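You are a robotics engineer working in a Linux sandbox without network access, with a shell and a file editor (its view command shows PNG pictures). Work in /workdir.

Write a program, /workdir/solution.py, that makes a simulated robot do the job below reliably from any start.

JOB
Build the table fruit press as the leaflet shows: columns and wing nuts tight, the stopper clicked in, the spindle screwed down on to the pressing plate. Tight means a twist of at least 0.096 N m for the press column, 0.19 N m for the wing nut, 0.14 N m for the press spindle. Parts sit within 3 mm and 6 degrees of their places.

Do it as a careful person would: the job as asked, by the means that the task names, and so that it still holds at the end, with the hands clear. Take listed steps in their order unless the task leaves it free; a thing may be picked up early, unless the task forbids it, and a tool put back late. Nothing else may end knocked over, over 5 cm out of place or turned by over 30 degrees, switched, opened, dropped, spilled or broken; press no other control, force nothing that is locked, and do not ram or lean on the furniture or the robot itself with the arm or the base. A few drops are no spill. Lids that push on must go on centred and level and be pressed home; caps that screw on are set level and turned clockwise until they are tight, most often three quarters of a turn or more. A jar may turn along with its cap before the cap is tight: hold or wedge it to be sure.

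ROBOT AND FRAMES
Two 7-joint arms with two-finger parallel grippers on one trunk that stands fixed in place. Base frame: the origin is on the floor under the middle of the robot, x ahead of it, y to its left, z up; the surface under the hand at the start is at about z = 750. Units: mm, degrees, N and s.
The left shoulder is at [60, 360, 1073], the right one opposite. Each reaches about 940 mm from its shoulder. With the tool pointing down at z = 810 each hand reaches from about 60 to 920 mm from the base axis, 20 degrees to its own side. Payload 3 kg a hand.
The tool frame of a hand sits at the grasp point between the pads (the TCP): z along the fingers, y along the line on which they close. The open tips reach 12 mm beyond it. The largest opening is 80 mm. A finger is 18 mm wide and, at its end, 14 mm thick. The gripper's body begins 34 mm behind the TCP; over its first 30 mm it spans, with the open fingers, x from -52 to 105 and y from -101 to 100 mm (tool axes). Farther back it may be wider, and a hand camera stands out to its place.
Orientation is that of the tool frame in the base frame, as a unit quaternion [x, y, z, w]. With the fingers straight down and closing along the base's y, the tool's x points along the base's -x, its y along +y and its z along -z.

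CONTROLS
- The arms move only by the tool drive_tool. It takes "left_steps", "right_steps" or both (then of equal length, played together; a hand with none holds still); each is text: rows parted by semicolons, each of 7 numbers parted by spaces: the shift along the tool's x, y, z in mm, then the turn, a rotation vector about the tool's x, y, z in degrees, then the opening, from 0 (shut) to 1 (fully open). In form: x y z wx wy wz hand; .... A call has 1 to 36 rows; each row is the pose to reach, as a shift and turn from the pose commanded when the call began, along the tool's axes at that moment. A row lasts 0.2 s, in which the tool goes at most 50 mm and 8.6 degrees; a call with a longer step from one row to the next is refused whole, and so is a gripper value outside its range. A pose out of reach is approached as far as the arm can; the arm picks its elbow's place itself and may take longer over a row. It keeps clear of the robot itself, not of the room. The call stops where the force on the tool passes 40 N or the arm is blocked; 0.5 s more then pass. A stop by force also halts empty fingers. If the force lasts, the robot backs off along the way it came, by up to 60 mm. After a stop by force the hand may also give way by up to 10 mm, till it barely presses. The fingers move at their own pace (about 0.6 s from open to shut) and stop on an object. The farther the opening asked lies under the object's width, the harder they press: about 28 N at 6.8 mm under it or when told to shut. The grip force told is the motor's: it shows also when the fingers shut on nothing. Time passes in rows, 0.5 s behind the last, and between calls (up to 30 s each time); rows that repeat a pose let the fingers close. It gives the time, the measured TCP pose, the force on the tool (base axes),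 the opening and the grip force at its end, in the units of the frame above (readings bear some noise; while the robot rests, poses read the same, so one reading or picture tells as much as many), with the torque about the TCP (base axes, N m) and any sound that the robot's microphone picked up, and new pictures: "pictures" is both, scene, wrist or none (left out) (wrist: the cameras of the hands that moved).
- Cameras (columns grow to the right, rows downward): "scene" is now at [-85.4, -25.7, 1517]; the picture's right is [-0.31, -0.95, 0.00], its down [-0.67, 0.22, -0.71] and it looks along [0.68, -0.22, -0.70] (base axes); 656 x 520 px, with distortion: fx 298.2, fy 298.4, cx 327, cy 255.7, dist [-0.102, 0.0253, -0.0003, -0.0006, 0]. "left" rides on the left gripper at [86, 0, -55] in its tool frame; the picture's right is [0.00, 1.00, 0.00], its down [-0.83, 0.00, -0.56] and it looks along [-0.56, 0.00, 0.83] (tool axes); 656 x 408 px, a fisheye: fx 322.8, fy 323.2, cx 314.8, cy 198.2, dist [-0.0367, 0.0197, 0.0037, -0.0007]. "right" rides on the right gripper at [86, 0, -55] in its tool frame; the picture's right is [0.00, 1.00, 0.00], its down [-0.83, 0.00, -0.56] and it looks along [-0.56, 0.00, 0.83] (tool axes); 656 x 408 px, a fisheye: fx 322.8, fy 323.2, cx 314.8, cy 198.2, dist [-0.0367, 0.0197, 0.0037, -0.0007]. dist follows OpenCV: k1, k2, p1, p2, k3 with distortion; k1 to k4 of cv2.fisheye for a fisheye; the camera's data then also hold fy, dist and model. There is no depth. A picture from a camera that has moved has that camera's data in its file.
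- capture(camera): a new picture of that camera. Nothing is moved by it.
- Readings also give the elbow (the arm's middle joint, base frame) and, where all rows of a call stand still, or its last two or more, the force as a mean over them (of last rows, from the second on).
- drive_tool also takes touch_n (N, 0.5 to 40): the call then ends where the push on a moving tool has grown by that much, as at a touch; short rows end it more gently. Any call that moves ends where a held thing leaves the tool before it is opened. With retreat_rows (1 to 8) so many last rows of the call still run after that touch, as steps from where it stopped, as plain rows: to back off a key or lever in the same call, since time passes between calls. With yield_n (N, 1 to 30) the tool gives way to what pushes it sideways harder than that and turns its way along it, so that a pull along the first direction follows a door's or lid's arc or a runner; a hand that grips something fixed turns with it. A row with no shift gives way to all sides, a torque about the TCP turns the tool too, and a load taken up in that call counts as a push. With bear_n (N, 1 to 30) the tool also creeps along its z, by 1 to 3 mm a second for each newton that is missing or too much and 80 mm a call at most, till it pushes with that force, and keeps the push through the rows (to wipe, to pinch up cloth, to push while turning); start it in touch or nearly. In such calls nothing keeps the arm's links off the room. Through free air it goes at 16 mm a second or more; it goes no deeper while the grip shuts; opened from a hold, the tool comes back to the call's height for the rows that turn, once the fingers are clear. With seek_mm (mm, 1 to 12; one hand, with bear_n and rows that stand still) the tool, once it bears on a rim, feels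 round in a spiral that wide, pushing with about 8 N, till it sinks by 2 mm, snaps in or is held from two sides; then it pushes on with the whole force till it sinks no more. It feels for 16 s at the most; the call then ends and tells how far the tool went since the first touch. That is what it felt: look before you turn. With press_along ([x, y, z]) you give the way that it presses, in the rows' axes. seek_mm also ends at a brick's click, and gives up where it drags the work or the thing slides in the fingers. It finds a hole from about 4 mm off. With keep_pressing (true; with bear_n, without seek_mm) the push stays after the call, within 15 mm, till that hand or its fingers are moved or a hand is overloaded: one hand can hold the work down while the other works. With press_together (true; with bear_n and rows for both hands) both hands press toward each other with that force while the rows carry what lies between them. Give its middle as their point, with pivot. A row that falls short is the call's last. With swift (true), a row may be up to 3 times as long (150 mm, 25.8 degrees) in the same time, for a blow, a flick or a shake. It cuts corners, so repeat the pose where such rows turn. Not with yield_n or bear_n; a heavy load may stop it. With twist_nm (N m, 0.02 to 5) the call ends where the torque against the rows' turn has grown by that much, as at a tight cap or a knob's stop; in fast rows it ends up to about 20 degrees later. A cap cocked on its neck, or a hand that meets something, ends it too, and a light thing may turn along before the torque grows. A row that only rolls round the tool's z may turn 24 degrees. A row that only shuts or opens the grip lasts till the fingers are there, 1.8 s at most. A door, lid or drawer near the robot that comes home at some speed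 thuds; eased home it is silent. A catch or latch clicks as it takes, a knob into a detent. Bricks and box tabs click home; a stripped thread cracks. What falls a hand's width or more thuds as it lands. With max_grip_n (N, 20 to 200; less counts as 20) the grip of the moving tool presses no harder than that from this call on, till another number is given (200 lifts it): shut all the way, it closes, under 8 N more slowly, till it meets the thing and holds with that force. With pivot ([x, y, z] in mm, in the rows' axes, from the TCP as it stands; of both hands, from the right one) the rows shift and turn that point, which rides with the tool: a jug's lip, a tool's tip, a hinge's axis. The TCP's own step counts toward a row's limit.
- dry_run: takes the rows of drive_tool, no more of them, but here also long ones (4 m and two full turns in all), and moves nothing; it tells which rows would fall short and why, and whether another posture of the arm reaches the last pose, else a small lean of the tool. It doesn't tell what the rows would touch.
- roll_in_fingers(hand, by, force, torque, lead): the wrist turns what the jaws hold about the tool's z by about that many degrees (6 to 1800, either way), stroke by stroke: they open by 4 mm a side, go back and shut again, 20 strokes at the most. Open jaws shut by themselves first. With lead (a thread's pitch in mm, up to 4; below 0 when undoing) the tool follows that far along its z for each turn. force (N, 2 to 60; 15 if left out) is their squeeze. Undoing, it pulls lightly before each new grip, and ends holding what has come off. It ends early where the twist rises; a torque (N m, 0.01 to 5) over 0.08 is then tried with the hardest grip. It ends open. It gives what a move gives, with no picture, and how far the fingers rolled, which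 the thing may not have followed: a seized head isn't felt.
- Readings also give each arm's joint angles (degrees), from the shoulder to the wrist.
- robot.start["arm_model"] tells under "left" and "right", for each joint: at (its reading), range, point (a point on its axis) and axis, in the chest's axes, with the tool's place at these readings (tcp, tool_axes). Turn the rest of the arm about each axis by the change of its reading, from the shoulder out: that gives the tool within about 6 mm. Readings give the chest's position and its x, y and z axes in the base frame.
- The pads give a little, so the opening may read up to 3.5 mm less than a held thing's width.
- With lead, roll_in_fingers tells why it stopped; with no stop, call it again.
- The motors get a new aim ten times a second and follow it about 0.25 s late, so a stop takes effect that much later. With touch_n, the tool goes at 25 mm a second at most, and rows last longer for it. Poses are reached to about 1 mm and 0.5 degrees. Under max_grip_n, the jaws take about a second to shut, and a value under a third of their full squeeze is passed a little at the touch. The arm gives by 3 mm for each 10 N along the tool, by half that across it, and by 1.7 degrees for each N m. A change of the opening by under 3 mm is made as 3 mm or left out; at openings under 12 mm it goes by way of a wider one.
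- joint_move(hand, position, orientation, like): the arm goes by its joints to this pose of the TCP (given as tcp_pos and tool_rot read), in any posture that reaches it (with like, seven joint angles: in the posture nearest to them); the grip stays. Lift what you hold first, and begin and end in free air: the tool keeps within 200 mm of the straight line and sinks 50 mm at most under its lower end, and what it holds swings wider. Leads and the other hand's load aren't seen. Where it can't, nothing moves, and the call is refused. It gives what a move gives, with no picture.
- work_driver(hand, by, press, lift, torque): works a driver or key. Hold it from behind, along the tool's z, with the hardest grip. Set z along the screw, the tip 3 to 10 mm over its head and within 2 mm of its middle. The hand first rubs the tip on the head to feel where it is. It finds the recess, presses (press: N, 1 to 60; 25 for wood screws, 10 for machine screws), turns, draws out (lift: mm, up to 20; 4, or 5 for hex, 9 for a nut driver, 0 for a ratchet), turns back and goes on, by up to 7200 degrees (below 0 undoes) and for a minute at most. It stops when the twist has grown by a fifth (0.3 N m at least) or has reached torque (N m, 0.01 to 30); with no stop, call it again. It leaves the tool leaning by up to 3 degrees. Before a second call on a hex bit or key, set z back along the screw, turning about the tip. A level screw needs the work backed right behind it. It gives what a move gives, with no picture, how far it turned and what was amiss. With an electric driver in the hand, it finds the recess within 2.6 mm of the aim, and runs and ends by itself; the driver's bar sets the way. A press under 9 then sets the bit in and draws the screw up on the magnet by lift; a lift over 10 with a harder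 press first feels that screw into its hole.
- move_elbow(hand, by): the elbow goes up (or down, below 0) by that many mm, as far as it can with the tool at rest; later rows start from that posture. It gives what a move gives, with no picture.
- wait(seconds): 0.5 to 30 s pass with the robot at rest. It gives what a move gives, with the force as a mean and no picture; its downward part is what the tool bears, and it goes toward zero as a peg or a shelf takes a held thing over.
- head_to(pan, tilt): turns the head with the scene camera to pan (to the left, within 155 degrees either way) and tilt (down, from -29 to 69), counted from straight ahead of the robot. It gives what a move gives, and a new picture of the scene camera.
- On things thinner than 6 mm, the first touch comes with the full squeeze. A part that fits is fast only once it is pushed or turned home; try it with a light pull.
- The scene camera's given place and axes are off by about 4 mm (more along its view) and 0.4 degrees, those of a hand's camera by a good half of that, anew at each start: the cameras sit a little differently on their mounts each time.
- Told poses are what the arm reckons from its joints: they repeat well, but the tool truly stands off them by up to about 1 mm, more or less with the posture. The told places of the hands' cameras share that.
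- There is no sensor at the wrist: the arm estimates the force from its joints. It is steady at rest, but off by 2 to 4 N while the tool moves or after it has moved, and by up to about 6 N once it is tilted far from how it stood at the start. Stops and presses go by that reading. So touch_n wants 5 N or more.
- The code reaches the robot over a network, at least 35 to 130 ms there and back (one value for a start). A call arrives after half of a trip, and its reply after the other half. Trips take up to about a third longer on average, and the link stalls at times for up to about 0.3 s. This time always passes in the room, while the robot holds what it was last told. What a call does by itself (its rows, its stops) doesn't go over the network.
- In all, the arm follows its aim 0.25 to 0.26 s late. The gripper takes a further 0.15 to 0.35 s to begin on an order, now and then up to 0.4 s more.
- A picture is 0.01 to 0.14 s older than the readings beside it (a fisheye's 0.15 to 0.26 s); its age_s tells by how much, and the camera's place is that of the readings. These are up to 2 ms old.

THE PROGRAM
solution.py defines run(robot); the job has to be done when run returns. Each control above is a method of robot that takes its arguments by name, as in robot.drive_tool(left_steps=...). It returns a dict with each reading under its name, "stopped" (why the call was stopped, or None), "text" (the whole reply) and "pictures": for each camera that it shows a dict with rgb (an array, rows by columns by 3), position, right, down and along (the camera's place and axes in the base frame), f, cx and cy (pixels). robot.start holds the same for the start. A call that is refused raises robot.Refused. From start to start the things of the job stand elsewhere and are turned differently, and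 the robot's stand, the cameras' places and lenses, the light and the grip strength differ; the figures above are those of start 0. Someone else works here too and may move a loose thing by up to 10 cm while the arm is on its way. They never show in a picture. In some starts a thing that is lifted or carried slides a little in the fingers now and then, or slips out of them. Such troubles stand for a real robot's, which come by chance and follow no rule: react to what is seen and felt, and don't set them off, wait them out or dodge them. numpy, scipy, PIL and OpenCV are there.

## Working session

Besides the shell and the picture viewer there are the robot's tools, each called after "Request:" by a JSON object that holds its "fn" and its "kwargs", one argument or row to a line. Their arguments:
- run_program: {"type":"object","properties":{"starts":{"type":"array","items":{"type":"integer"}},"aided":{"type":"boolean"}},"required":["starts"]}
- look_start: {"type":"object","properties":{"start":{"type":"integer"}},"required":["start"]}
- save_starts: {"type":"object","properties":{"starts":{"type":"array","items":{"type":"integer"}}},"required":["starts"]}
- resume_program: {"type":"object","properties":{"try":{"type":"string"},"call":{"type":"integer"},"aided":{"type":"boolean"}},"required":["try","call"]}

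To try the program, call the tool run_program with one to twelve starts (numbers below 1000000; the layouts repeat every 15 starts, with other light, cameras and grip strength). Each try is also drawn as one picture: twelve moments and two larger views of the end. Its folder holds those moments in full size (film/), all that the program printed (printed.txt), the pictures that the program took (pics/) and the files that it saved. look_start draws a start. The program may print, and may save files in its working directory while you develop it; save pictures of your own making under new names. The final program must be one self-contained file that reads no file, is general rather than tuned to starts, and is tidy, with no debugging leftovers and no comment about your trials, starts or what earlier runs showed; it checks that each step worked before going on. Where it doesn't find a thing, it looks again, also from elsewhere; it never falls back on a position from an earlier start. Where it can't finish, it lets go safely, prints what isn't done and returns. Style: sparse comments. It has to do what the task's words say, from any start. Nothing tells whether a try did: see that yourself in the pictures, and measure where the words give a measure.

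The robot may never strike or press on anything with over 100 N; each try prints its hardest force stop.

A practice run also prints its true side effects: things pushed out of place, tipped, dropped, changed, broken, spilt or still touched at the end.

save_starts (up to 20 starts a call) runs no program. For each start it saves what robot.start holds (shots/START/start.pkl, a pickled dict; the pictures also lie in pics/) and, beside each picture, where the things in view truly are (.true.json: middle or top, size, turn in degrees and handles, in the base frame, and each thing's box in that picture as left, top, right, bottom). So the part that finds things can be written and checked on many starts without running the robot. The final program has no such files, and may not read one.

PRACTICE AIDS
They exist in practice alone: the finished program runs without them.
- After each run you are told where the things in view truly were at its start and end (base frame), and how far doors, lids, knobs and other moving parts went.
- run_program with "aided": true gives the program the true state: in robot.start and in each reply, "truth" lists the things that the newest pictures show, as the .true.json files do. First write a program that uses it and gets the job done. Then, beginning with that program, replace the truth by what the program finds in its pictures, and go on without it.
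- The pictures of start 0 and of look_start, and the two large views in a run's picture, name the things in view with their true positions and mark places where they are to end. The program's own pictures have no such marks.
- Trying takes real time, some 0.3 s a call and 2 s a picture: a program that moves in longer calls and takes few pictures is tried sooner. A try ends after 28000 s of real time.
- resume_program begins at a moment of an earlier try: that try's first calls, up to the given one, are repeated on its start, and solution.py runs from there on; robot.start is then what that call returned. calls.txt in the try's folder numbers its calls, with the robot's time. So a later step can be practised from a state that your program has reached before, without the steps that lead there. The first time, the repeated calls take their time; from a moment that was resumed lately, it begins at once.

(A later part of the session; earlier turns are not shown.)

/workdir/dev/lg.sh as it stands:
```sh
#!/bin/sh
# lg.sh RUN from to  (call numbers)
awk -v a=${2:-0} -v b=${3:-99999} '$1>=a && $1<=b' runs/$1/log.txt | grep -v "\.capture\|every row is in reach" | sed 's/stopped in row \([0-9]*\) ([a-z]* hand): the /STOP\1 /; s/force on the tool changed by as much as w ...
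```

```bash
cd /workdir && W=200 sh dev/lg.sh 018_start80 500 640
```

```text
 500 710.1 .r screw/fingers n2 [729 -266 927.2] L0 Y-37 g44.5 F [0 1 1] T0.08 q [-13, 8, 40] 
 501 712.3 .r screw/wind_back n8 [728.1 -266.5 927.6] L0 Y143 g44.5 F [1 1 1] T-0.04 q [18, -12, -127] 
 502 716.3 .r screw/stroke n15 [729 -265.8 926.7] L0 Y-30 g15.5 F [4 2 0] T-0.07 q [-12, 7, 33] 
 503 717.6 .r screw/stroke n3 [729 -265.8 926.7] L0 Y-37 g15.5 F [3 0 0] T0.16 q [-13, 8, 40] 
 504 719.4 .r screw/fingers n2 [729 -265.8 926.7] L0 Y-37 g45.6 F [0 -1 0] T0.10 q [-13, 8, 40] 
 505 721.6 .r screw/wind_back n8 [728.3 -266.2 926.8] L0 Y144 g45.6 F [1 0 1] T0.05 q [18, -12, -128] 
 506 726.1 .r screw/stroke n15 [727.9 -266.2 926.8] L0 Y18 g15.0 F [-1 1 3] T0.08 q [-1, 1, -11] STOP14 twist
 507 727.3 .r screw/stroke n3 [727.8 -266 926.8] L0 Y12 g15.1 F [0 2 2] T0.51 q [-2, 1, -5] 
 508 728.7 .r screw/fingers n2 [727.8 -266 926.8] L0 Y11 g45.2 F [0 1 2] T0.03 q [-3, 1, -4] 
 509 730.2 .r screw/back_off n4 [728.3 -266.2 961.7] L0 Y11 g45.2 F [0 0 0] T-0.01 q [-3, 1, -4] 
 509 730.2 > confirm nut
 510 730.2 EV106 inspect NUT 0.32 [728 -266.2 912.4] t0.4 y-139 d[-0.1 0 -0.1] r[-0.2 -0.4 29.9] 
 510 730.2 < confirm True 
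 510 730.2 real 3460 cpu 120 MB 212
 510 730.2 > advance nut
 510 730.2 > find nut
 512 733.0 .r travel/go n9 [545.8 -379.2 868.7] L0 Y0 g80.1 F [1 0 -0] T0.07 q [-7, 2, -3] 
 515 735.5 .r travel/go n8 [580 -405.1 868.7] L0 Y105 g80.1 F [0 -1 0] T0.08 q [5, -2, -108] 
 516 735.5 EV107 find NUT 0.27 [582.9 -381.3 758 ] t93.2 y-98 
 516 735.5 > plan nut
 517 735.5 LEG right c10.0 R [567.3 -379.2 765.9] L26 Y-8 -> spot[613.3 -403.8 782.2] L44 Y15 grip[2.2 8.5 15.3] w38.4 short6
 517 735.5 > pick nut
 519 769.0 .r travel/go n12 [551.9 -377.3 797.2] L26 Y-8 g50.0 F [1 0 1] T0.07 q [-3, 8, 1] 
 520 769.0 EV108 fit:pick NUT 0.00 [582.9 -381.3 758 ] t93.2 y-99 d[0 0 0] r[0 0 -1.1] 
 520 769.0 still True
 521 770.0 .r pick/lower_round n1 [557.3 -377.7 787.2] L25 Y-9 g50.0 F [0 0 -0] T0.15 q [-3, 9, 2] 
 522 771.9 .r lower_round/feel n6 [567 -378.1 766.4] L25 Y-9 g50.0 F [2 0 1] T0.13 q [-2, 8, 2] 
 523 773.1 .r lower_round/feel n3 [566.7 -377.8 764.8] L25 Y-9 g50.0 F [2 -1 0] T0.19 q [-2, 8, 2] STOP3 touch
 524 774.0 .r pick/lower_round n1 [566.8 -377.9 764.8] L26 Y-9 g50.0 F [2 -1 1] T0.18 q [-2, 8, 2] 
 525 775.3 .r pick/fingers n2 [566.4 -378 765 ] L26 Y-9 g2.9 F [0 0 3] T0.07 q [-2, 8, 2] STOP1 force on the tool passed its limit at 40 N (the readings are from after the 
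 526 777.1 .r pick/fingers n2 [566.4 -377.9 765 ] L26 Y-9 g50.7 F [1 0 1] T0.07 q [-2, 8, 2] 
 526 777.1 TEXT stops so far: 1, the hardest at 40 N
 526 777.1 PRINT nut: the fingers did not shut on it
 527 778.2 .r free_hand/fingers n2 [566.4 -377.9 765 ] L26 Y-9 g50.7 F [1 0 1] T0.07 q [-2, 8, 2] 
 527 778.2 TEXT stops so far: 1, the hardest at 40 N
 528 779.6 .r free_hand/back_off n4 [551.8 -375.2 796.1] L26 Y-9 g50.7 F [0 0 0] T-0.07 q [-3, 9, 1] 
 528 779.6 TEXT stops so far: 1, the hardest at 40 N
 528 779.6 > advance nut
 528 779.6 > find nut
 530 781.8 .r travel/go n7 [547.6 -373.2 867.4] L0 Y-15 g79.7 F [0 0 -0] T0.12 q [-31, 13, 3] 
 530 781.8 TEXT stops so far: 1, the hardest at 40 N
 533 784.3 .r travel/go n8 [573.1 -406.7 867.5] L0 Y90 g79.7 F [1 0 1] T0.02 q [-14, 7, -100] 
 533 784.3 TEXT stops so far: 1, the hardest at 40 N
 534 784.3 EV109 find NUT 0.16 [690.3 -487.5 791.6] t88.4 y180 
 536 800.2 .r travel/go n7 [683.7 -503.3 902.3] L0 Y75 g79.7 F [0 0 1] T0.00 q [-16, 10, -94] 
 536 800.2 TEXT stops so far: 1, the hardest at 40 N
 539 802.7 .r travel/go n8 [667.8 -463.9 902.4] L0 Y-30 g79.7 F [0 0 0] T0.13 q [-34, 22, 5] 
 539 802.7 TEXT stops so far: 1, the hardest at 40 N
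 542 806.3 .r travel/go n13 [716.2 -483.8 902.2] L0 Y165 g79.7 F [0 1 1] T0.15 q [-1, 0, -176] 
 542 806.3 TEXT stops so far: 1, the hardest at 40 N
 543 806.3 EV110 find NUT 0.19 [585.6 -377.3 764.2] t74.3 y-21 
 545 828.3 .r travel/go n9 [859.9 -180.3 926.1] L34 Y180 g79.7 F [0 2 1] T-0.06 q [-5, -13, -154] 
 545 828.3 TEXT stops so far: 1, the hardest at 40 N
 548 831.4 .r travel/go n11 [831.9 -398.2 920.4] L0 Y60 g79.7 F [1 1 0] T0.15 q [-18, 16, -69] 
 548 831.4 TEXT stops so far: 1, the hardest at 40 N
 551 833.3 .r travel/go n5 [812.3 -547.7 920.8] L0 Y30 g79.7 F [-1 -1 -1] T0.05 q [-25, 22, -52] 
 551 833.3 TEXT stops so far: 1, the hardest at 40 N
 554 835.2 .r travel/go n5 [695.9 -645 920.6] L0 Y15 g79.7 F [0 0 1] T0.05 q [-32, 23, -52] 
 554 835.2 TEXT stops so far: 1, the hardest at 40 N
 557 837.1 .r travel/go n5 [592.2 -537.4 920.4] L0 Y30 g79.7 F [-1 0 1] T0.16 q [-33, 13, -57] 
 557 837.1 TEXT stops so far: 1, the hardest at 40 N
 560 839.0 .r travel/go n5 [600.6 -389.2 920.7] L0 Y45 g79.7 F [0 1 -1] T0.09 q [-26, 8, -54] 
 560 839.0 TEXT stops so far: 1, the hardest at 40 N
 563 840.9 .r travel/go n5 [572 -227.7 920.6] L0 Y60 g79.7 F [0 0 1] T0.08 q [-21, 5, -49] 
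 563 840.9 TEXT stops so far: 1, the hardest at 40 N
 566 844.2 .r park/go n12 [380 -539.8 1100.2] L0 Y0 g79.7 F [1 1 -0] T0.08 q [-30, -20, -11] 
 566 844.2 TEXT stops so far: 1, the hardest at 40 N
 568 847.6 .l travel/go n13 [642.1 158.9 920.8] L0 Y-45 g79.7 F [-1 1 -1] T-0.06 q [38, -22, -11] 
 568 847.6 TEXT stops so far: 1, the hardest at 40 N
 571 849.3 .l travel/go n4 [604.1 37.4 920.4] L0 Y-60 g79.7 F [0 2 0] T0.06 q [42, -27, -11] 
 571 849.3 TEXT stops so far: 1, the hardest at 40 N
 574 852.8 .l travel/go n13 [820.6 -30.5 925.9] L34 Y-180 g79.7 F [1 2 -1] T0.07 q [37, -68, -118] 
 574 852.8 TEXT stops so far: 1, the hardest at 40 N
 577 856.1 .l travel/go n12 [821.2 208.1 920.1] L0 Y-45 g79.7 F [0 1 0] T0.07 q [32, -28, -22] 
 577 856.1 TEXT stops so far: 1, the hardest at 40 N
 580 858.7 .l travel/go n8 [727.1 166.5 920.6] L0 Y-150 g79.7 F [-1 0 -0] T0.06 q [53, -42, -111] 
 580 858.7 TEXT stops so far: 1, the hardest at 40 N
 581 858.7 EV111 find NUT 0.14 [1017.2 152.8 761.9] t124.0 y58 
 581 858.7 EV112 find NUT 0.00 None 
 581 858.7 EV113 find NUT 0.00 None 
 583 884.8 .l park/go n14 [380 540.2 1099.4] L0 Y0 g79.7 F [-1 1 -0] T-0.08 q [39, 28, -54] 
 583 884.8 TEXT stops so far: 1, the hardest at 40 N
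 585 888.5 .r travel/go n13 [819.1 -202.2 960.5] L0 Y15 g79.7 F [0 -1 0] T0.09 q [-16, 13, -8] 
 585 888.5 TEXT stops so far: 1, the hardest at 40 N
 588 891.1 .r travel/go n8 [821.2 -312.3 920.6] L0 Y-45 g79.7 F [0 0 -1] T0.13 q [-24, 20, 39] 
 588 891.1 TEXT stops so far: 1, the hardest at 40 N
 591 893.0 .r travel/go n5 [832.4 -473.3 920.5] L0 Y-60 g79.7 F [0 1 -1] T-0.07 q [-28, 25, 42] 
 591 893.0 TEXT stops so far: 1, the hardest at 40 N
 594 894.8 .r travel/go n4 [749.9 -575.5 921 ] L0 Y-90 g79.7 F [0 1 0] T0.13 q [-35, 28, 58] 
 594 894.8 TEXT stops so far: 1, the hardest at 40 N
 597 896.6 .r travel/go n5 [625.8 -457.7 920 ] L0 Y-75 g79.7 F [0 0 1] T0.14 q [-40, 19, 52] 
 597 896.6 TEXT stops so far: 1, the hardest at 40 N
 600 898.6 .r travel/go n5 [611.4 -302.9 920 ] L0 Y-60 g79.7 F [1 0 1] T0.01 q [-34, 12, 56] 
 600 898.6 TEXT stops so far: 1, the hardest at 40 N
 603 900.5 .r travel/go n5 [560.8 -141.6 920.4] L0 Y-45 g79.7 F [1 0 0] T0.06 q [-28, 10, 61] 
 603 900.5 TEXT stops so far: 1, the hardest at 40 N
 606 904.0 .r park/go n13 [379.6 -540.7 1100 ] L0 Y0 g79.7 F [1 1 -1] T0.04 q [-48, -37, 4] 
 606 904.0 TEXT stops so far: 1, the hardest at 40 N
 608 907.5 .l travel/go n14 [652.4 72.5 920.2] L0 Y60 g79.7 F [-1 0 0] T0.01 q [100, 68, 51] 
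 608 907.5 TEXT stops so far: 1, the hardest at 40 N
 611 909.4 .l travel/go n4 [591.4 -48.6 919.6] L0 Y45 g79.7 F [-1 0 -1] T-0.01 q [102, 66, 49] 
 611 909.4 TEXT stops so far: 1, the hardest at 40 N
 614 912.2 .l travel/go n9 [752.2 32.1 1024.4] L0 Y-30 g79.7 F [-1 2 -1] T0.04 q [112, 55, -22] 
 614 912.2 TEXT stops so far: 1, the hardest at 40 N
 617 916.0 .l travel/go n14 [867.4 166.3 930.2] L17 Y-195 g79.7 F [-1 0 -1] T0.14 q [129, 52, -200] 
 617 916.0 TEXT stops so far: 1, the hardest at 40 N
 620 918.2 .l travel/go n7 [727.4 112.1 920.9] L0 Y-210 g79.7 F [-3 1 -2] T-0.04 q [133, 37, -209] 
 620 918.2 TEXT stops so far: 1, the hardest at 40 N
 621 918.2 EV114 find NUT 0.24 [984.1 -256.1 758.9] t72.8 y-150 
 623 941.3 .l park/go n18 [379.5 540.3 1100.1] L0 Y0 g79.7 F [0 2 -1] T0.06 q [49, 38, -64] 
 623 941.3 TEXT stops so far: 1, the hardest at 40 N
 625 946.5 .r travel/go n16 [942.9 -247.5 908.6] L34 Y180 g79.7 F [2 1 2] T0.00 q [-7, 1, -170] 
 625 946.5 TEXT stops so far: 1, the hardest at 40 N
 628 948.0 .r travel/go n3 [942.7 -246.5 908.5] L34 Y180 g79.7 F [1 1 2] T-0.09 q [-7, 1, -170] 
 628 948.0 TEXT stops so far: 1, the hardest at 40 N
 629 948.0 EV115 find NUT 0.24 [990.4 -141.7 762.3] t95.8 y61 
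 629 948.0 EV116 find NUT 0.00 None 
 629 948.0 PRINT nut: it is not to be found
 630 960.6 .r free_hand/fingers n2 [942.8 -246.5 908.6] L34 Y180 g79.7 F [1 1 2] T-0.08 q [-7, 1, -170] 
 630 960.6 TEXT stops so far: 1, the hardest at 40 N
 631 962.0 .r free_hand/back_off n4 [922.6 -246.6 936.8] L34 Y180 g79.7 F [1 0 0] T0.02 q [-7, 0, -170] 
 631 962.0 TEXT stops so far: 1, the hardest at 40 N
 631 962.0 > advance nut
 631 962.0 > find nut
 631 962.0 EV117 find NUT 0.00 None 
 631 962.0 EV118 find NUT 0.00 None 
 633 964.1 .r travel/go n6 [859.9 -181.5 925.3] L34 Y180 g79.7 F [0 0 0] T0.11 q [-12, -1, -162] 
 633 964.1 TEXT stops so far: 1, the hardest at 40 N
 636 967.2 .r travel/go n11 [832.7 -397.9 920.4] L0 Y60 g79.7 F [0 0 0] T0.17 q [-27, 23, -72] 
 636 967.2 TEXT stops so far: 1, the hardest at 40 N
 639 969.1 .r travel/go n5 [812.2 -548.2 920.9] L0 Y30 g79.7 F [-1 1 1] T0.09 q [-32, 28, -55] 
 639 969.1 TEXT stops so far: 1, the hardest at 40 N
```

View /workdir/runs/018_start80/film.png

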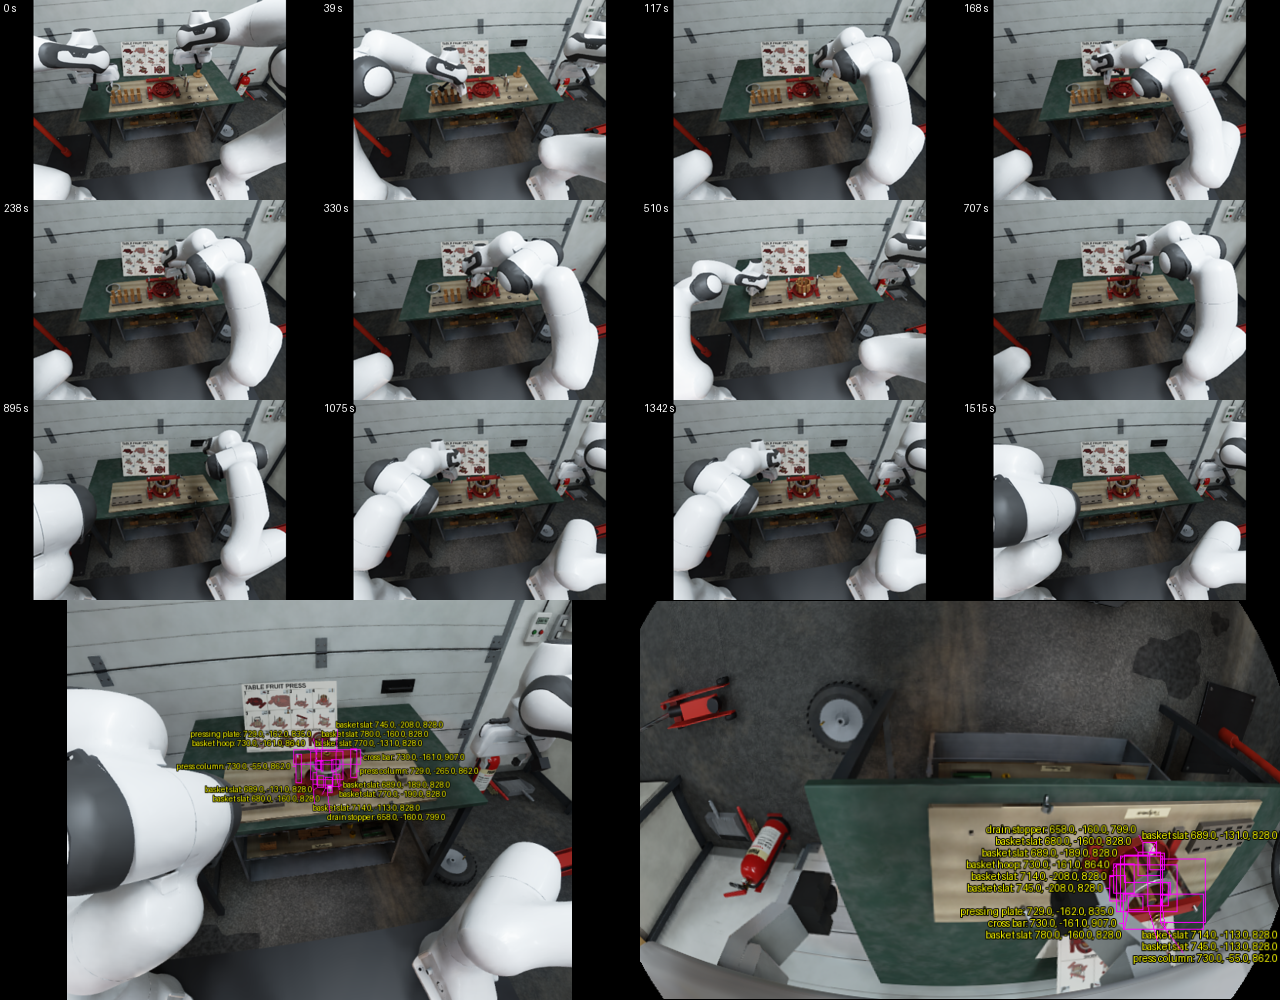

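```bash
cd /workdir && cat dev/ev.py; cat src/35_world.py
```

```text
"""python3 dev/ev.py RUN EV[:r] ...  -> /tmp/ev.png ; red = start pose, cyan = result"""
import sys,pickle,re,os
sys.path.insert(0,'/workdir/dev')
from dl import *
def folder(r): return glob.glob('/workdir/runs/%s'%r)[0]
def pics(r):
    d=folder(r); caps=[int(l.split()[0]) for l in open(d+'/log.txt') if ' .capture ' in l or ' head_to' in l]
    fs=sorted(f for f in glob.glob(d+'/pics/*.png') if not os.path.basename(f).startswith('000_'))
    fs.sort(key=lambda f:int(os.path.basename(f).split('_')[0]))
    return dict(zip(caps,fs))
def events(r): return pickle.load(open(folder(r)+'/events.pkl','rb'))
def unpack(r,k):
    e=events(r)[k]; P=pics(r); views=[]
    for n,side,pose,gap in e['views']:
        if side=='scene': continue
        v=View(camlib.load(P[n]),np.eye(4),gap); v.pose=pose; v.n=n; views.append(v)
    return e,getattr(sol,e['shape']),views,[Thing(getattr(sol,s),p) for s,p in e['things']]
def tile(v,shape,poses,things,at,r,size=330):
    rp=r*323/norm(at-v.eye); s=size/2/rp; o=v.project(np.array(at,float))-rp
    im=cv2.warpAffine(np.float32(v.rgb),np.float32([[s,0,-o[0]*s],[0,s,-o[1]*s]]),(size,size),flags=cv2.INTER_CUBIC)
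    im=np.ascontiguousarray((255*np.clip(im/255,0,1)**.8).astype(np.uint8))
    for pose,col in poses:
        if pose is None: continue
        b=v.blockers(things,carry(pose,shape.middle),shape.radius)
        Pp,T,L=v.outline(shape,pose,b)
        for p,q in zip(v.project(Pp-T*.4),v.project(Pp+T*.4)):
            cv2.line(im,tuple(((p-o)*s*16).astype(int)),tuple(((q-o)*s*16).astype(int)),col,1,cv2.LINE_AA,4)
    return im
def save(ims,cols=4,f='/tmp/ev.png'):
    h=max(i.shape[0] for i in ims); w=max(i.shape[1] for i in ims); rows=-(-len(ims)//cols); out=np.zeros((rows*h,min(cols,len(ims))*w,3),np.uint8)
    for k,i in enumerate(ims): out[k//cols*h:k//cols*h+i.shape[0],k%cols*w:k%cols*w+i.shape[1]]=i
    cv2.imwrite(f,out[...,::-1])
if __name__=='__main__':
    ims=[]; run=None
    for a in sys.argv[1:]:
        if '_' in a: run=a; continue
        k,*r=a.split(':'); e,shape,views,things=unpack(run,int(k)); p=e['p1'] if e['p1'] is not None else e['p0']
        at=carry(p,shape.middle)
        for v in sorted([v for v in views if v.inside(v.project(at))],key=lambda v:norm(v.eye-at))[:int(r[1]) if len(r)>1 else 3]:
            im=tile(v,shape,[(e['p0'],(255,0,0)),(e['p1'],(0,255,255))],things,at,float(r[0]) if r and r[0] else shape.radius*1.3+14)
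            cv2.putText(im,'%s EV%s n%d %.2f'%(run[-7:],k,v.n,e['score']),(3,14),0,.45,(0,255,0),1); ims.append(im)
    save(ims)


# ---------------------------------------------------------------- the kit

class Grip:
    """Where the middle of the pads meets a part. With no `axis` they may close from any side of it.

    A `rough` grip serves only to lay the part down elsewhere; a `level` one closes level however the part is rolled.
    """

    def __init__(self, point, axis, width, cost=0.0, rough=False, level=False):
        self.point, self.axis, self.width = np.array(point, float), axis, width
        self.cost, self.rough, self.level = cost, rough, level


class Thread:
    """How far a part sinks and turns till it is tight, and the way of the fingers between strokes.

    `loose` is the twist that the wrist may read while the part runs freely; a stroke stops at `limit`.
    """

    def __init__(self, travel, degrees, loose, limit, stroke, opening, lift=0):
        self.travel, self.degrees, self.loose, self.limit = travel, degrees, loose, limit
        self.stroke, self.opening, self.lift = stroke, opening, lift

    def sunk(self, turned):
        return self.travel * min(1, turned / self.degrees)


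class Kind:
    """A kind of part.

    `rests` are the ways in which it can lie, each with the turn after which it looks the same. `seats` are its
    places on the base and `stands` those on the board, each with the depth by which it enters them.
    """

    def __init__(self, name, shape, rests, grips, seats, stands=(), rounded=False, thread=None, least=0.24):
        self.name, self.shape, self.rests, self.grips = name, shape, rests, grips
        self.seats, self.stands, self.rounded, self.thread, self.least = seats, stands, rounded, thread, least
        self.travel = thread.travel if thread else 0


class Part(Thing):
    """A part; its pose is None while it is held or lost. `hints` are poses in which it may have been left."""

    def __init__(self, kind, pose=None):
        super().__init__(kind.shape, pose)
        self.kind, self.in_stand = kind, pose is not None
        self.seat, self.proof, self.fast, self.done, self.tries = None, 0, False, False, 0
        self.last_seen, self.doubted, self.hints, self.views = None, np.zeros(3), [], []


LEVEL = np.eye(3)
PINS = [frame((x, y, 0)) for x, y in ((-15, -190), (50, -190), (-90, -270), (-90, -340))]
RISERS = frame((150, 0, 10))
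KINDS = {kind.name: kind for kind in (
    Kind('stopper', STOPPER, [(turn(X, 86), 360), (turn(X, 180), 0)],
         [Grip((0, 0, 31.5), None, 17.5), Grip((0, 0, 34), None, 17.5, 0.4), Grip((0, 0, 36), None, 17.5, 1.2),
          Grip((0, 0, 24), None, 17, 1, rough=True), Grip((0, 0, 13), None, 15.4, 1, rough=True),
          Grip((0, 0, 19.2), Z, 38.4, 2, rough=True)],
         seats=[(frame((-71, 0, 18.5)), 5.8)], stands=[(frame((-90, -190, 5.3)), 7)], rounded=True),
    Kind('column', COLUMN, [(LEVEL, 0), (SIDEWAYS, 360)],
         [Grip((0, 0, 94), None, 15.7), Grip((0, 0, 75), None, 15.7, rough=True)],
         seats=[(frame((0, y, 40)), 9.5) for y in (-105, 105)], stands=[(pin, 8) for pin in PINS],
         rounded=True, thread=Thread(4, 1050, 0.06, 0.25, 270, 25), least=0.18),
    Kind('slat', SLAT, [(turn(Y, 90), 180), (SIDEWAYS, 180), (LEVEL, 180)],
         [Grip((0, 0, 78), X, 8.4)] + [Grip((0, 0, z), axis, width, (92 - z) / 20, rough=True)
                                       for z in (76, 66, 44) for axis, width in ((X, 8.4), (Y, 22.6))],
         seats=[(moved(pocket, 24 * Z), 16) for pocket in POCKETS], stands=[(slot, 13.5) for slot in SLOTS]),
    Kind('hoop', HOOP, [(LEVEL, 180)],
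         [Grip((x, 0, 13), Y, 13.6) for x in (-70, 70)]
         + [Grip(53 * heading(a) + 13 * Z, heading(a), 15.5, 2, rough=True) for a in (45, 90, 135, 225, 270, 315)],
         seats=[(frame((0, 0, 93)), 16)], least=0.3),
    Kind('plate', PLATE, [(LEVEL, 0), (turn(X, 107), 360)],
         [Grip((0, 0, 84), None, 27.8), Grip((0, 0, 90), None, 27.8, 0.5), Grip((0, 0, 55), None, 27.8, 1, rough=True)],
         seats=[(frame((0, 0, 24)), 16)], rounded=True, least=0.3),
    Kind('bar', BAR, [(LEVEL, 180), (turn(Y, 90), 360)],
         [Grip((0, 0, 13), X, 30), Grip((0, 25, 9), Z, 18, 2, rough=True)]
         + [Grip((0, y, 13), X, 30, abs(y) / 30, rough=abs(y) > 80) for y in (-100, -72, 72, 100)],
         seats=[(frame((0, 0, 133)), 30)]),
    Kind('nut', NUT, [(LEVEL, 180), (turn(X, 124), 360), (SIDEWAYS, 360)],
         [Grip((0, 0, 10.7), Y, 16.1), Grip((0, 0, 14.5), X, 38.4, 1, rough=True, level=True)]
         + [Grip((x, 0, 17), Y, 3.5, 3, rough=True) for x in (-18.5, 18.5)],
         seats=[(frame((0, y, 157.7)), 5.3) for y in (-105, 105)], thread=Thread(6.7, 2190, 0.22, 0.45, 180, 45)),
    Kind('spindle', SPINDLE, [(turn(X, 86), 360)],
         [Grip((0, 0, 72), Y, 19.5)] + [Grip((0, 0, z), None, 11.5, (44 - z) / 9, rough=True) for z in (44, 38, 28, 18)]
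         + [Grip((x, 0, 71.7), axis, 9.6, 3, rough=True) for x in (-28, 28) for axis in (Y, Z)],
         seats=[(frame((0, 0, 136)), 19)], stands=[(frame((-15, -305, 2)), 24)],
         thread=Thread(13, 1400, 0.18, 0.45, 180, 32, 22)))}


# ---------------------------------------------------------------- the table top

@functools.lru_cache(48)
def footprint(shape, pose_bytes):
    """The top of a shape, in tenths of a millimetre, as pieces of a height map."""
    pose, patches = np.frombuffer(pose_bytes).reshape(4, 4), []
    for points, planes in zip(shape.pieces, shape.planes @ inverse(pose)):
        cells = carry(pose, points)[:, :2] - Relief.CORNER
        low = np.clip(cells.min(0) - 5, 0, Relief.SIZE).astype(int)
        high = np.clip(cells.max(0) + 6, 0, Relief.SIZE).astype(int)
        x, y = (np.arange(low[k], high[k], dtype=np.float32) + Relief.CORNER[k] for k in (0, 1))
        top, bottom = np.inf, -np.inf
        for a, b, c, d in np.unique(planes, axis=0).tolist():
            level = -(a * x[:, None] + b * y + d) / (c if abs(c) > 1e-4 else 1e-4)
            top, bottom = (np.minimum(top, level), bottom) if c > -1e-4 else (top, np.maximum(bottom, level))
        patches.append((np.s_[low[0]:high[0], low[1]:high[1]], np.where(top >= bottom, 10 * top + 0.5, 0).astype(np.int16)))
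    return patches


class Relief:
    """A height map of things, which can be read with the things widened or narrowed."""
    CORNER, SIZE = (370, -920), (830, 1640)

    def __init__(self, things):
        self.maps = {0: np.zeros(self.SIZE, np.int16)}
        for thing in things:
            for cells, top in footprint(thing.shape, thing.pose.tobytes()):
                np.maximum(self.maps[0][cells], top, out=self.maps[0][cells])

    def height(self, points, widen=0):
        if widen not in self.maps:
            form = cv2.MORPH_ELLIPSE if abs(widen) < 10 else cv2.MORPH_RECT
            kernel = cv2.getStructuringElement(form, (2 * abs(widen) + 1,) * 2)
            self.maps[widen] = (cv2.dilate if widen > 0 else cv2.erode)(self.maps[0], kernel)
        x, y = (np.clip(points[..., k] - (self.CORNER[k] - 0.5), 0, self.SIZE[k] - 1).astype(np.int32) for k in (0, 1))
        return self.maps[widen].take(x * self.SIZE[1] + y) * np.float32(0.1)

    def rise(self, points, widen=0):
        """How far the points have to rise to be clear."""
        return (self.height(points, widen) - points[..., 2]).max(-1)


def oddness(views, table, skipped, points):
    """How thickly unexplained edges lie about each point, in the views that show it against the table."""
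    levels = [np.full(len(points), np.nan)]
    for view in views:
        uv, distance = view.project(points), norm(points - view.eye, axis=1)
        bare = view.cover(table, 0) & ~view.hidden & ~view.cover(skipped, 2)
        shown = view.inside(uv, 12) & bare[view.cell(uv)] & (distance < 480)
        dense = cv2.GaussianBlur((view.strange & bare).astype(np.float32), (0, 0), 9)
        levels.append(np.where(shown, np.minimum(dense[view.cell(uv)], 0.1), np.nan))
    count = np.isfinite(levels).sum(0)
    return (np.nansum(np.sqrt(levels), 0) / (count + 0.5)) ** 2


def attitudes(kind, at, ground, odd):
    """How a part may be turned that rests near a point; if `odd`, when it leans on something."""
    if odd:
        return [turn(Z, yaw) @ turn(X, lean) @ turn(Z, roll) for yaw in range(0, 360, 15) for lean in range(18, 163, 18)
                for roll in range(0, 1 if kind.rounded else 180, 45)]
    radius, leans = kind.shape.radius, [LEVEL]
    around = np.array([heading(a) for a in range(0, 360, 30)])
    slope = np.clip(ground.height(at + 0.8 * radius * around), at[2] - 14, at[2] + 14) @ around
    if norm(slope) > 8:
        leans += [turn(unit(np.cross(slope, Z)), share * np.degrees(12 / radius)) for share in (0.4, 0.8, 1.2)]
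    return [lean @ turn(Z, yaw) @ rest for rest, period in kind.rests for lean in leans for yaw in range(0, max(period, 1), 12)]


def guesses(shape, at, rots, views, ground):
    """For each attitude, the likeliest pose near a point with the shape on the ground; the best first."""
    step = 1.2 + shape.radius / 17
    shifts, found = grid(*[step * np.arange(-7, 8)] * 2), []
    for rot in rots:
        pose = frame(at - rot @ shape.middle, rot)
        points = carry(pose, shape.points[::len(shape.points) // 80 + 1])
        rise = ground.rise(points + shifts[:, None], -3)
        scores = sweep(shape, moved(pose, np.median(rise) * Z), shifts + np.outer(rise - np.median(rise), Z), views, 0.7 * step)
        best = scores.argmax()
        found.append((scores[best], moved(pose, shifts[best] + rise[best] * Z)))
    return sorted(found, key=lambda guess: -guess[0])


def anneal(shape, pose, views, ground):
    """The likeliest pose near this one with the shape on the ground, leaning or not, by a shrinking cloud of tries."""
    chance, scatter = np.random.default_rng(0), np.diag([4.0, 4, 1, 11, 11, 8]) ** 2
    for blur in np.geomspace(2 + shape.radius / 30, 0.5, 16):
        changes, middle = chance.multivariate_normal(np.zeros(6), scatter, 400), carry(pose, shape.middle)
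        rise = ground.rise(displaced(carry(pose, shape.points[::len(shape.points) // 250 + 1]), changes, middle), -1)
        changes[:, 2] += rise - np.clip(rise, -2, 1.5)
        best = changes[np.argsort(-sweep(shape, pose, changes, views, blur, 200))[:40]]
        scatter = (scatter + best.T @ best / len(best)) / 2
        pose = frame(middle) @ nudge(best.mean(0)) @ frame(-middle) @ pose
    return pose


def nearest_rest(kind, rest, down):
    """A way to rest, spun about the part's axis to come nearest to how it rests now."""
    return max((rest @ turn(Z, a) for a in range(0, 360, 3 if kind.rounded else 180)), key=lambda rot: -rot[2] @ down)


def rested(kind, pose, ground):
    """The nearest pose in which a part lies on level ground."""
    down = downward(pose)
    rest = max((nearest_rest(kind, rest, down) for rest, _ in kind.rests), key=lambda rot: -rot[2] @ down)
    pose = spun(pose, between(-rest[2], down), 1, kind.shape.middle)
    return moved(pose, ground.rise(carry(pose, kind.shape.points), -2) * Z)


def settle(kind, pose, views, things, spread, rough=True):
    """Fits a part. Gives the agreement and the pose."""
    shape = kind.shape
    pivot = frame(carry(pose, shape.middle), turn(Z, bearing(pose[:3, 2])))
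    if rough:
        pose = fit(shape, pose, views, things, spread, pivot, (7, 5, 4, 3))
        if not kind.rounded and tilt(pose) < 30:
            pose = slide(shape, [spun(pose, Z, a) for a in range(0, 180, 5)], np.zeros((1, 3)), views, 1.2)
    pose = fit(shape, pose, views, things, spread, pivot, (4, 3, 2, 2) if rough else (2, 2))
    taken = any(norm(carry(pose, shape.middle) - thing.middle) < 9 for thing in things if thing.shape is shape)
    return 0 if taken else agreement(shape, pose, views, things), pose


def polish(kind, pose, views, things, ground):
    """Fits a part as lying level and, in doubt, as leaning."""
    shape = kind.shape
    best = settle(kind, rested(kind, pose, ground), views, things, (4, 4, 0.01, 4 if shape is SPINDLE else 0.01, 0.01, 10))
    if best[0] < kind.least + 0.05 or shape is SPINDLE or np.ptp(ground.height(carry(best[1], shape.points))) > 1:
        for start in (pose, best[1]):
            score, found = settle(kind, anneal(shape, start, views, ground), views, things, (2, 2, 2, 3, 3, 3), False)
            best = best_of([best, (score - (0.01 if shape is SPINDLE else 0.04), found)])
    rise = ground.rise(carry(best[1], shape.points), -2)
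    return best[0], moved(best[1], rise * Z) if abs(rise) < 2.5 else best[1]


def locate(kind, views, things, near=None, reach=1000, hints=(), odd=False):
    """How well the views show a part that is not among the things, and in which pose."""
    for view in views:
        view.explain(things)
    shape, best = kind.shape, (0, None)
    skipped = [thing for thing in things if isinstance(thing, Part) and not (odd and thing.done)]
    ground = Relief([thing for thing in things if not isinstance(thing, Part) or thing.done])
    for hint in hints:
        sunk = ground.rise(carry(hint, shape.points), -2)
        if abs(sunk) > 3:
            best = best_of([best, settle(kind, hint, views, things, (1.5, 1.5, 1, 2, 2, 4))])
        if sunk <= 3:
            best = best_of([best, polish(kind, hint, views, things, ground)])
    points = grid(np.arange(380, 1150, 5), np.arange(-890, 690, 5))
    points[:, 2] = ground.height(points, 6)
    points = points[(points[:, 2] > 0) & (Relief([t for t in things if t.shape is LEAFLET]).height(points) == 0)]
    if near is not None:
        points = points[norm((points - near)[:, :2], axis=1) < reach]
    heat = oddness(views, [thing for thing in things if thing.shape is TABLE], skipped, points + 8 * Z)
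    for peak in range(14):
        if not len(heat) or heat.max() < 0.004 or best[0] > kind.least + 0.09:
            break
        at = points[heat.argmax()]
        for _ in range(3):
            close = norm((points - at)[:, :2], axis=1) < 1.2 * shape.radius
            at = heat[close] ** 2 @ points[close] / (heat[close] ** 2).sum()
        heat[heat.argmax()] = 0
        heat[norm((points - at)[:, :2], axis=1) < 8 + 0.6 * shape.radius] = 0
        at[2] = ground.height(at)
        sharp = sorted((view for view in views if view.shows(at + 8 * Z)), key=lambda view: norm(view.eye - at))[:4]
        for propped in {False, odd and peak < 3}:
            for score, pose in guesses(shape, at, attitudes(kind, at, ground, propped), sharp, ground)[:3]:
                if score > 0.5 * kind.least and best[0] < kind.least + 0.15:
                    best = best_of([best, polish(kind, pose, sharp, things, ground)])
    return best
```

```bash
cd /workdir && python3 dev/ev.py 018_start80 107 108 109 110 && grep -n "EV.*NUT" runs/018_start80/log.txt | cut -c1-160
```

```text
64:  52   47.9 EV9 take_stock NUT 0.37 [ 600.5 -482.4  761.2] t0.0 y154  
65:  52   47.9 EV10 take_stock NUT 0.32 [ 582.5 -380.1  760.7] t103.0 y-97  
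771: 454  615.9 EV102 find NUT 0.41 [ 601.1 -482.2  761.2] t0.0 y153  
779: 458  618.7 EV103 fit:pick NUT 0.00 [ 601.3 -482.2  761.2] t0.0 y154 d[ 0.2 -0.  -0. ] r[-0.   0.   0.3] 
789: 465  627.9 EV104 see_load NUT 0.09 [ 729.4 -265.9  936. ] t0.0 y-120 d[0. 0. 0.] r[0. 0. 0.] 
840: 510  730.2 EV106 inspect NUT 0.32 [ 728.  -266.2  912.4] t0.4 y-139 d[-0.1  0.  -0.1] r[-0.2 -0.4 29.9] 
851: 516  735.5 EV107 find NUT 0.27 [ 582.9 -381.3  758. ] t93.2 y-98  
859: 520  769.0 EV108 fit:pick NUT 0.00 [ 582.9 -381.3  758. ] t93.2 y-99 d[-0. -0.  0.] r[ 0.  -0.  -1.1] 
883: 534  784.3 EV109 find NUT 0.16 [ 690.3 -487.5  791.6] t88.4 y180  
896: 543  806.3 EV110 find NUT 0.19 [ 585.6 -377.3  764.2] t74.3 y-21  
948: 581  858.7 EV111 find NUT 0.14 [1017.2  152.8  761.9] t124.0 y58  
949: 581  858.7 EV112 find NUT 0.00 None  
950: 581  858.7 EV113 find NUT 0.00 None  
1005: 621  918.2 EV114 find NUT 0.24 [ 984.1 -256.1  758.9] t72.8 y-150  
1017: 629  948.0 EV115 find NUT 0.24 [ 990.4 -141.7  762.3] t95.8 y61  
1018: 629  948.0 EV116 find NUT 0.00 None  
1026: 631  962.0 EV117 find NUT 0.00 None  
1027: 631  962.0 EV118 find NUT 0.00 None  
1079: 669  994.6 EV119 find NUT 0.14 [1018.7  157.1  761.9] t124.0 y47  
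1080: 669  994.6 EV120 find NUT 0.00 None  
1081: 669  994.6 EV121 find NUT 0.00 None  
1136: 709 1055.7 EV122 find NUT 0.23 [ 996.8 -241.2  761.9] t124.0 y-96  
1148: 717 1086.9 EV123 find NUT 0.25 [ 934.5 -333.4  756.7] t66.8 y-46  
1161: 726 1111.9 EV124 find NUT 0.17 [ 908.6 -331.3  780.1] t88.0 y-34  
1177: 734 1149.4 EV125 find NUT 0.20 [ 773.1 -273.5  786.8] t68.7 y-169  
1190: 743 1178.6 EV126 find NUT 0.16 [ 758.7 -140.7  800.1] t21.3 y92  
1242: 781 1240.8 EV127 find NUT 0.18 [ 975.8 -252.2  767.8] t119.5 y119  
1254: 789 1273.4 EV128 find NUT 0.23 [1009.2 -126.8  757.4] t90.0 y-92  
1255: 789 1273.4 EV129 find NUT 0.00 None  
1307: 827 1323.2 EV130 find NUT 0.15 [ 980.5 -259.1  757.4] t90.0 y128  
1319: 835 1351.8 EV131 find NUT 0.27 [ 998.6 -239.9  764. ] t90.0 y-4  
1329: 837 1384.5 EV132 find NUT 0.00 None  
1330: 837 1384.5 EV133 find NUT 0.00 None  
1382: 875 1417.5 EV134 find NUT 0.15 [1019.1  157.4  761.9] t124.0 y44  
1383: 875 1417.5 EV135 find NUT 0.00 None  
1384: 875 1417.5 EV136 find NUT 0.00 None  
1439: 915 1483.2 EV137 find NUT 0.17 [ 974.1 -253.9  768.8] t118.3 y122  
```

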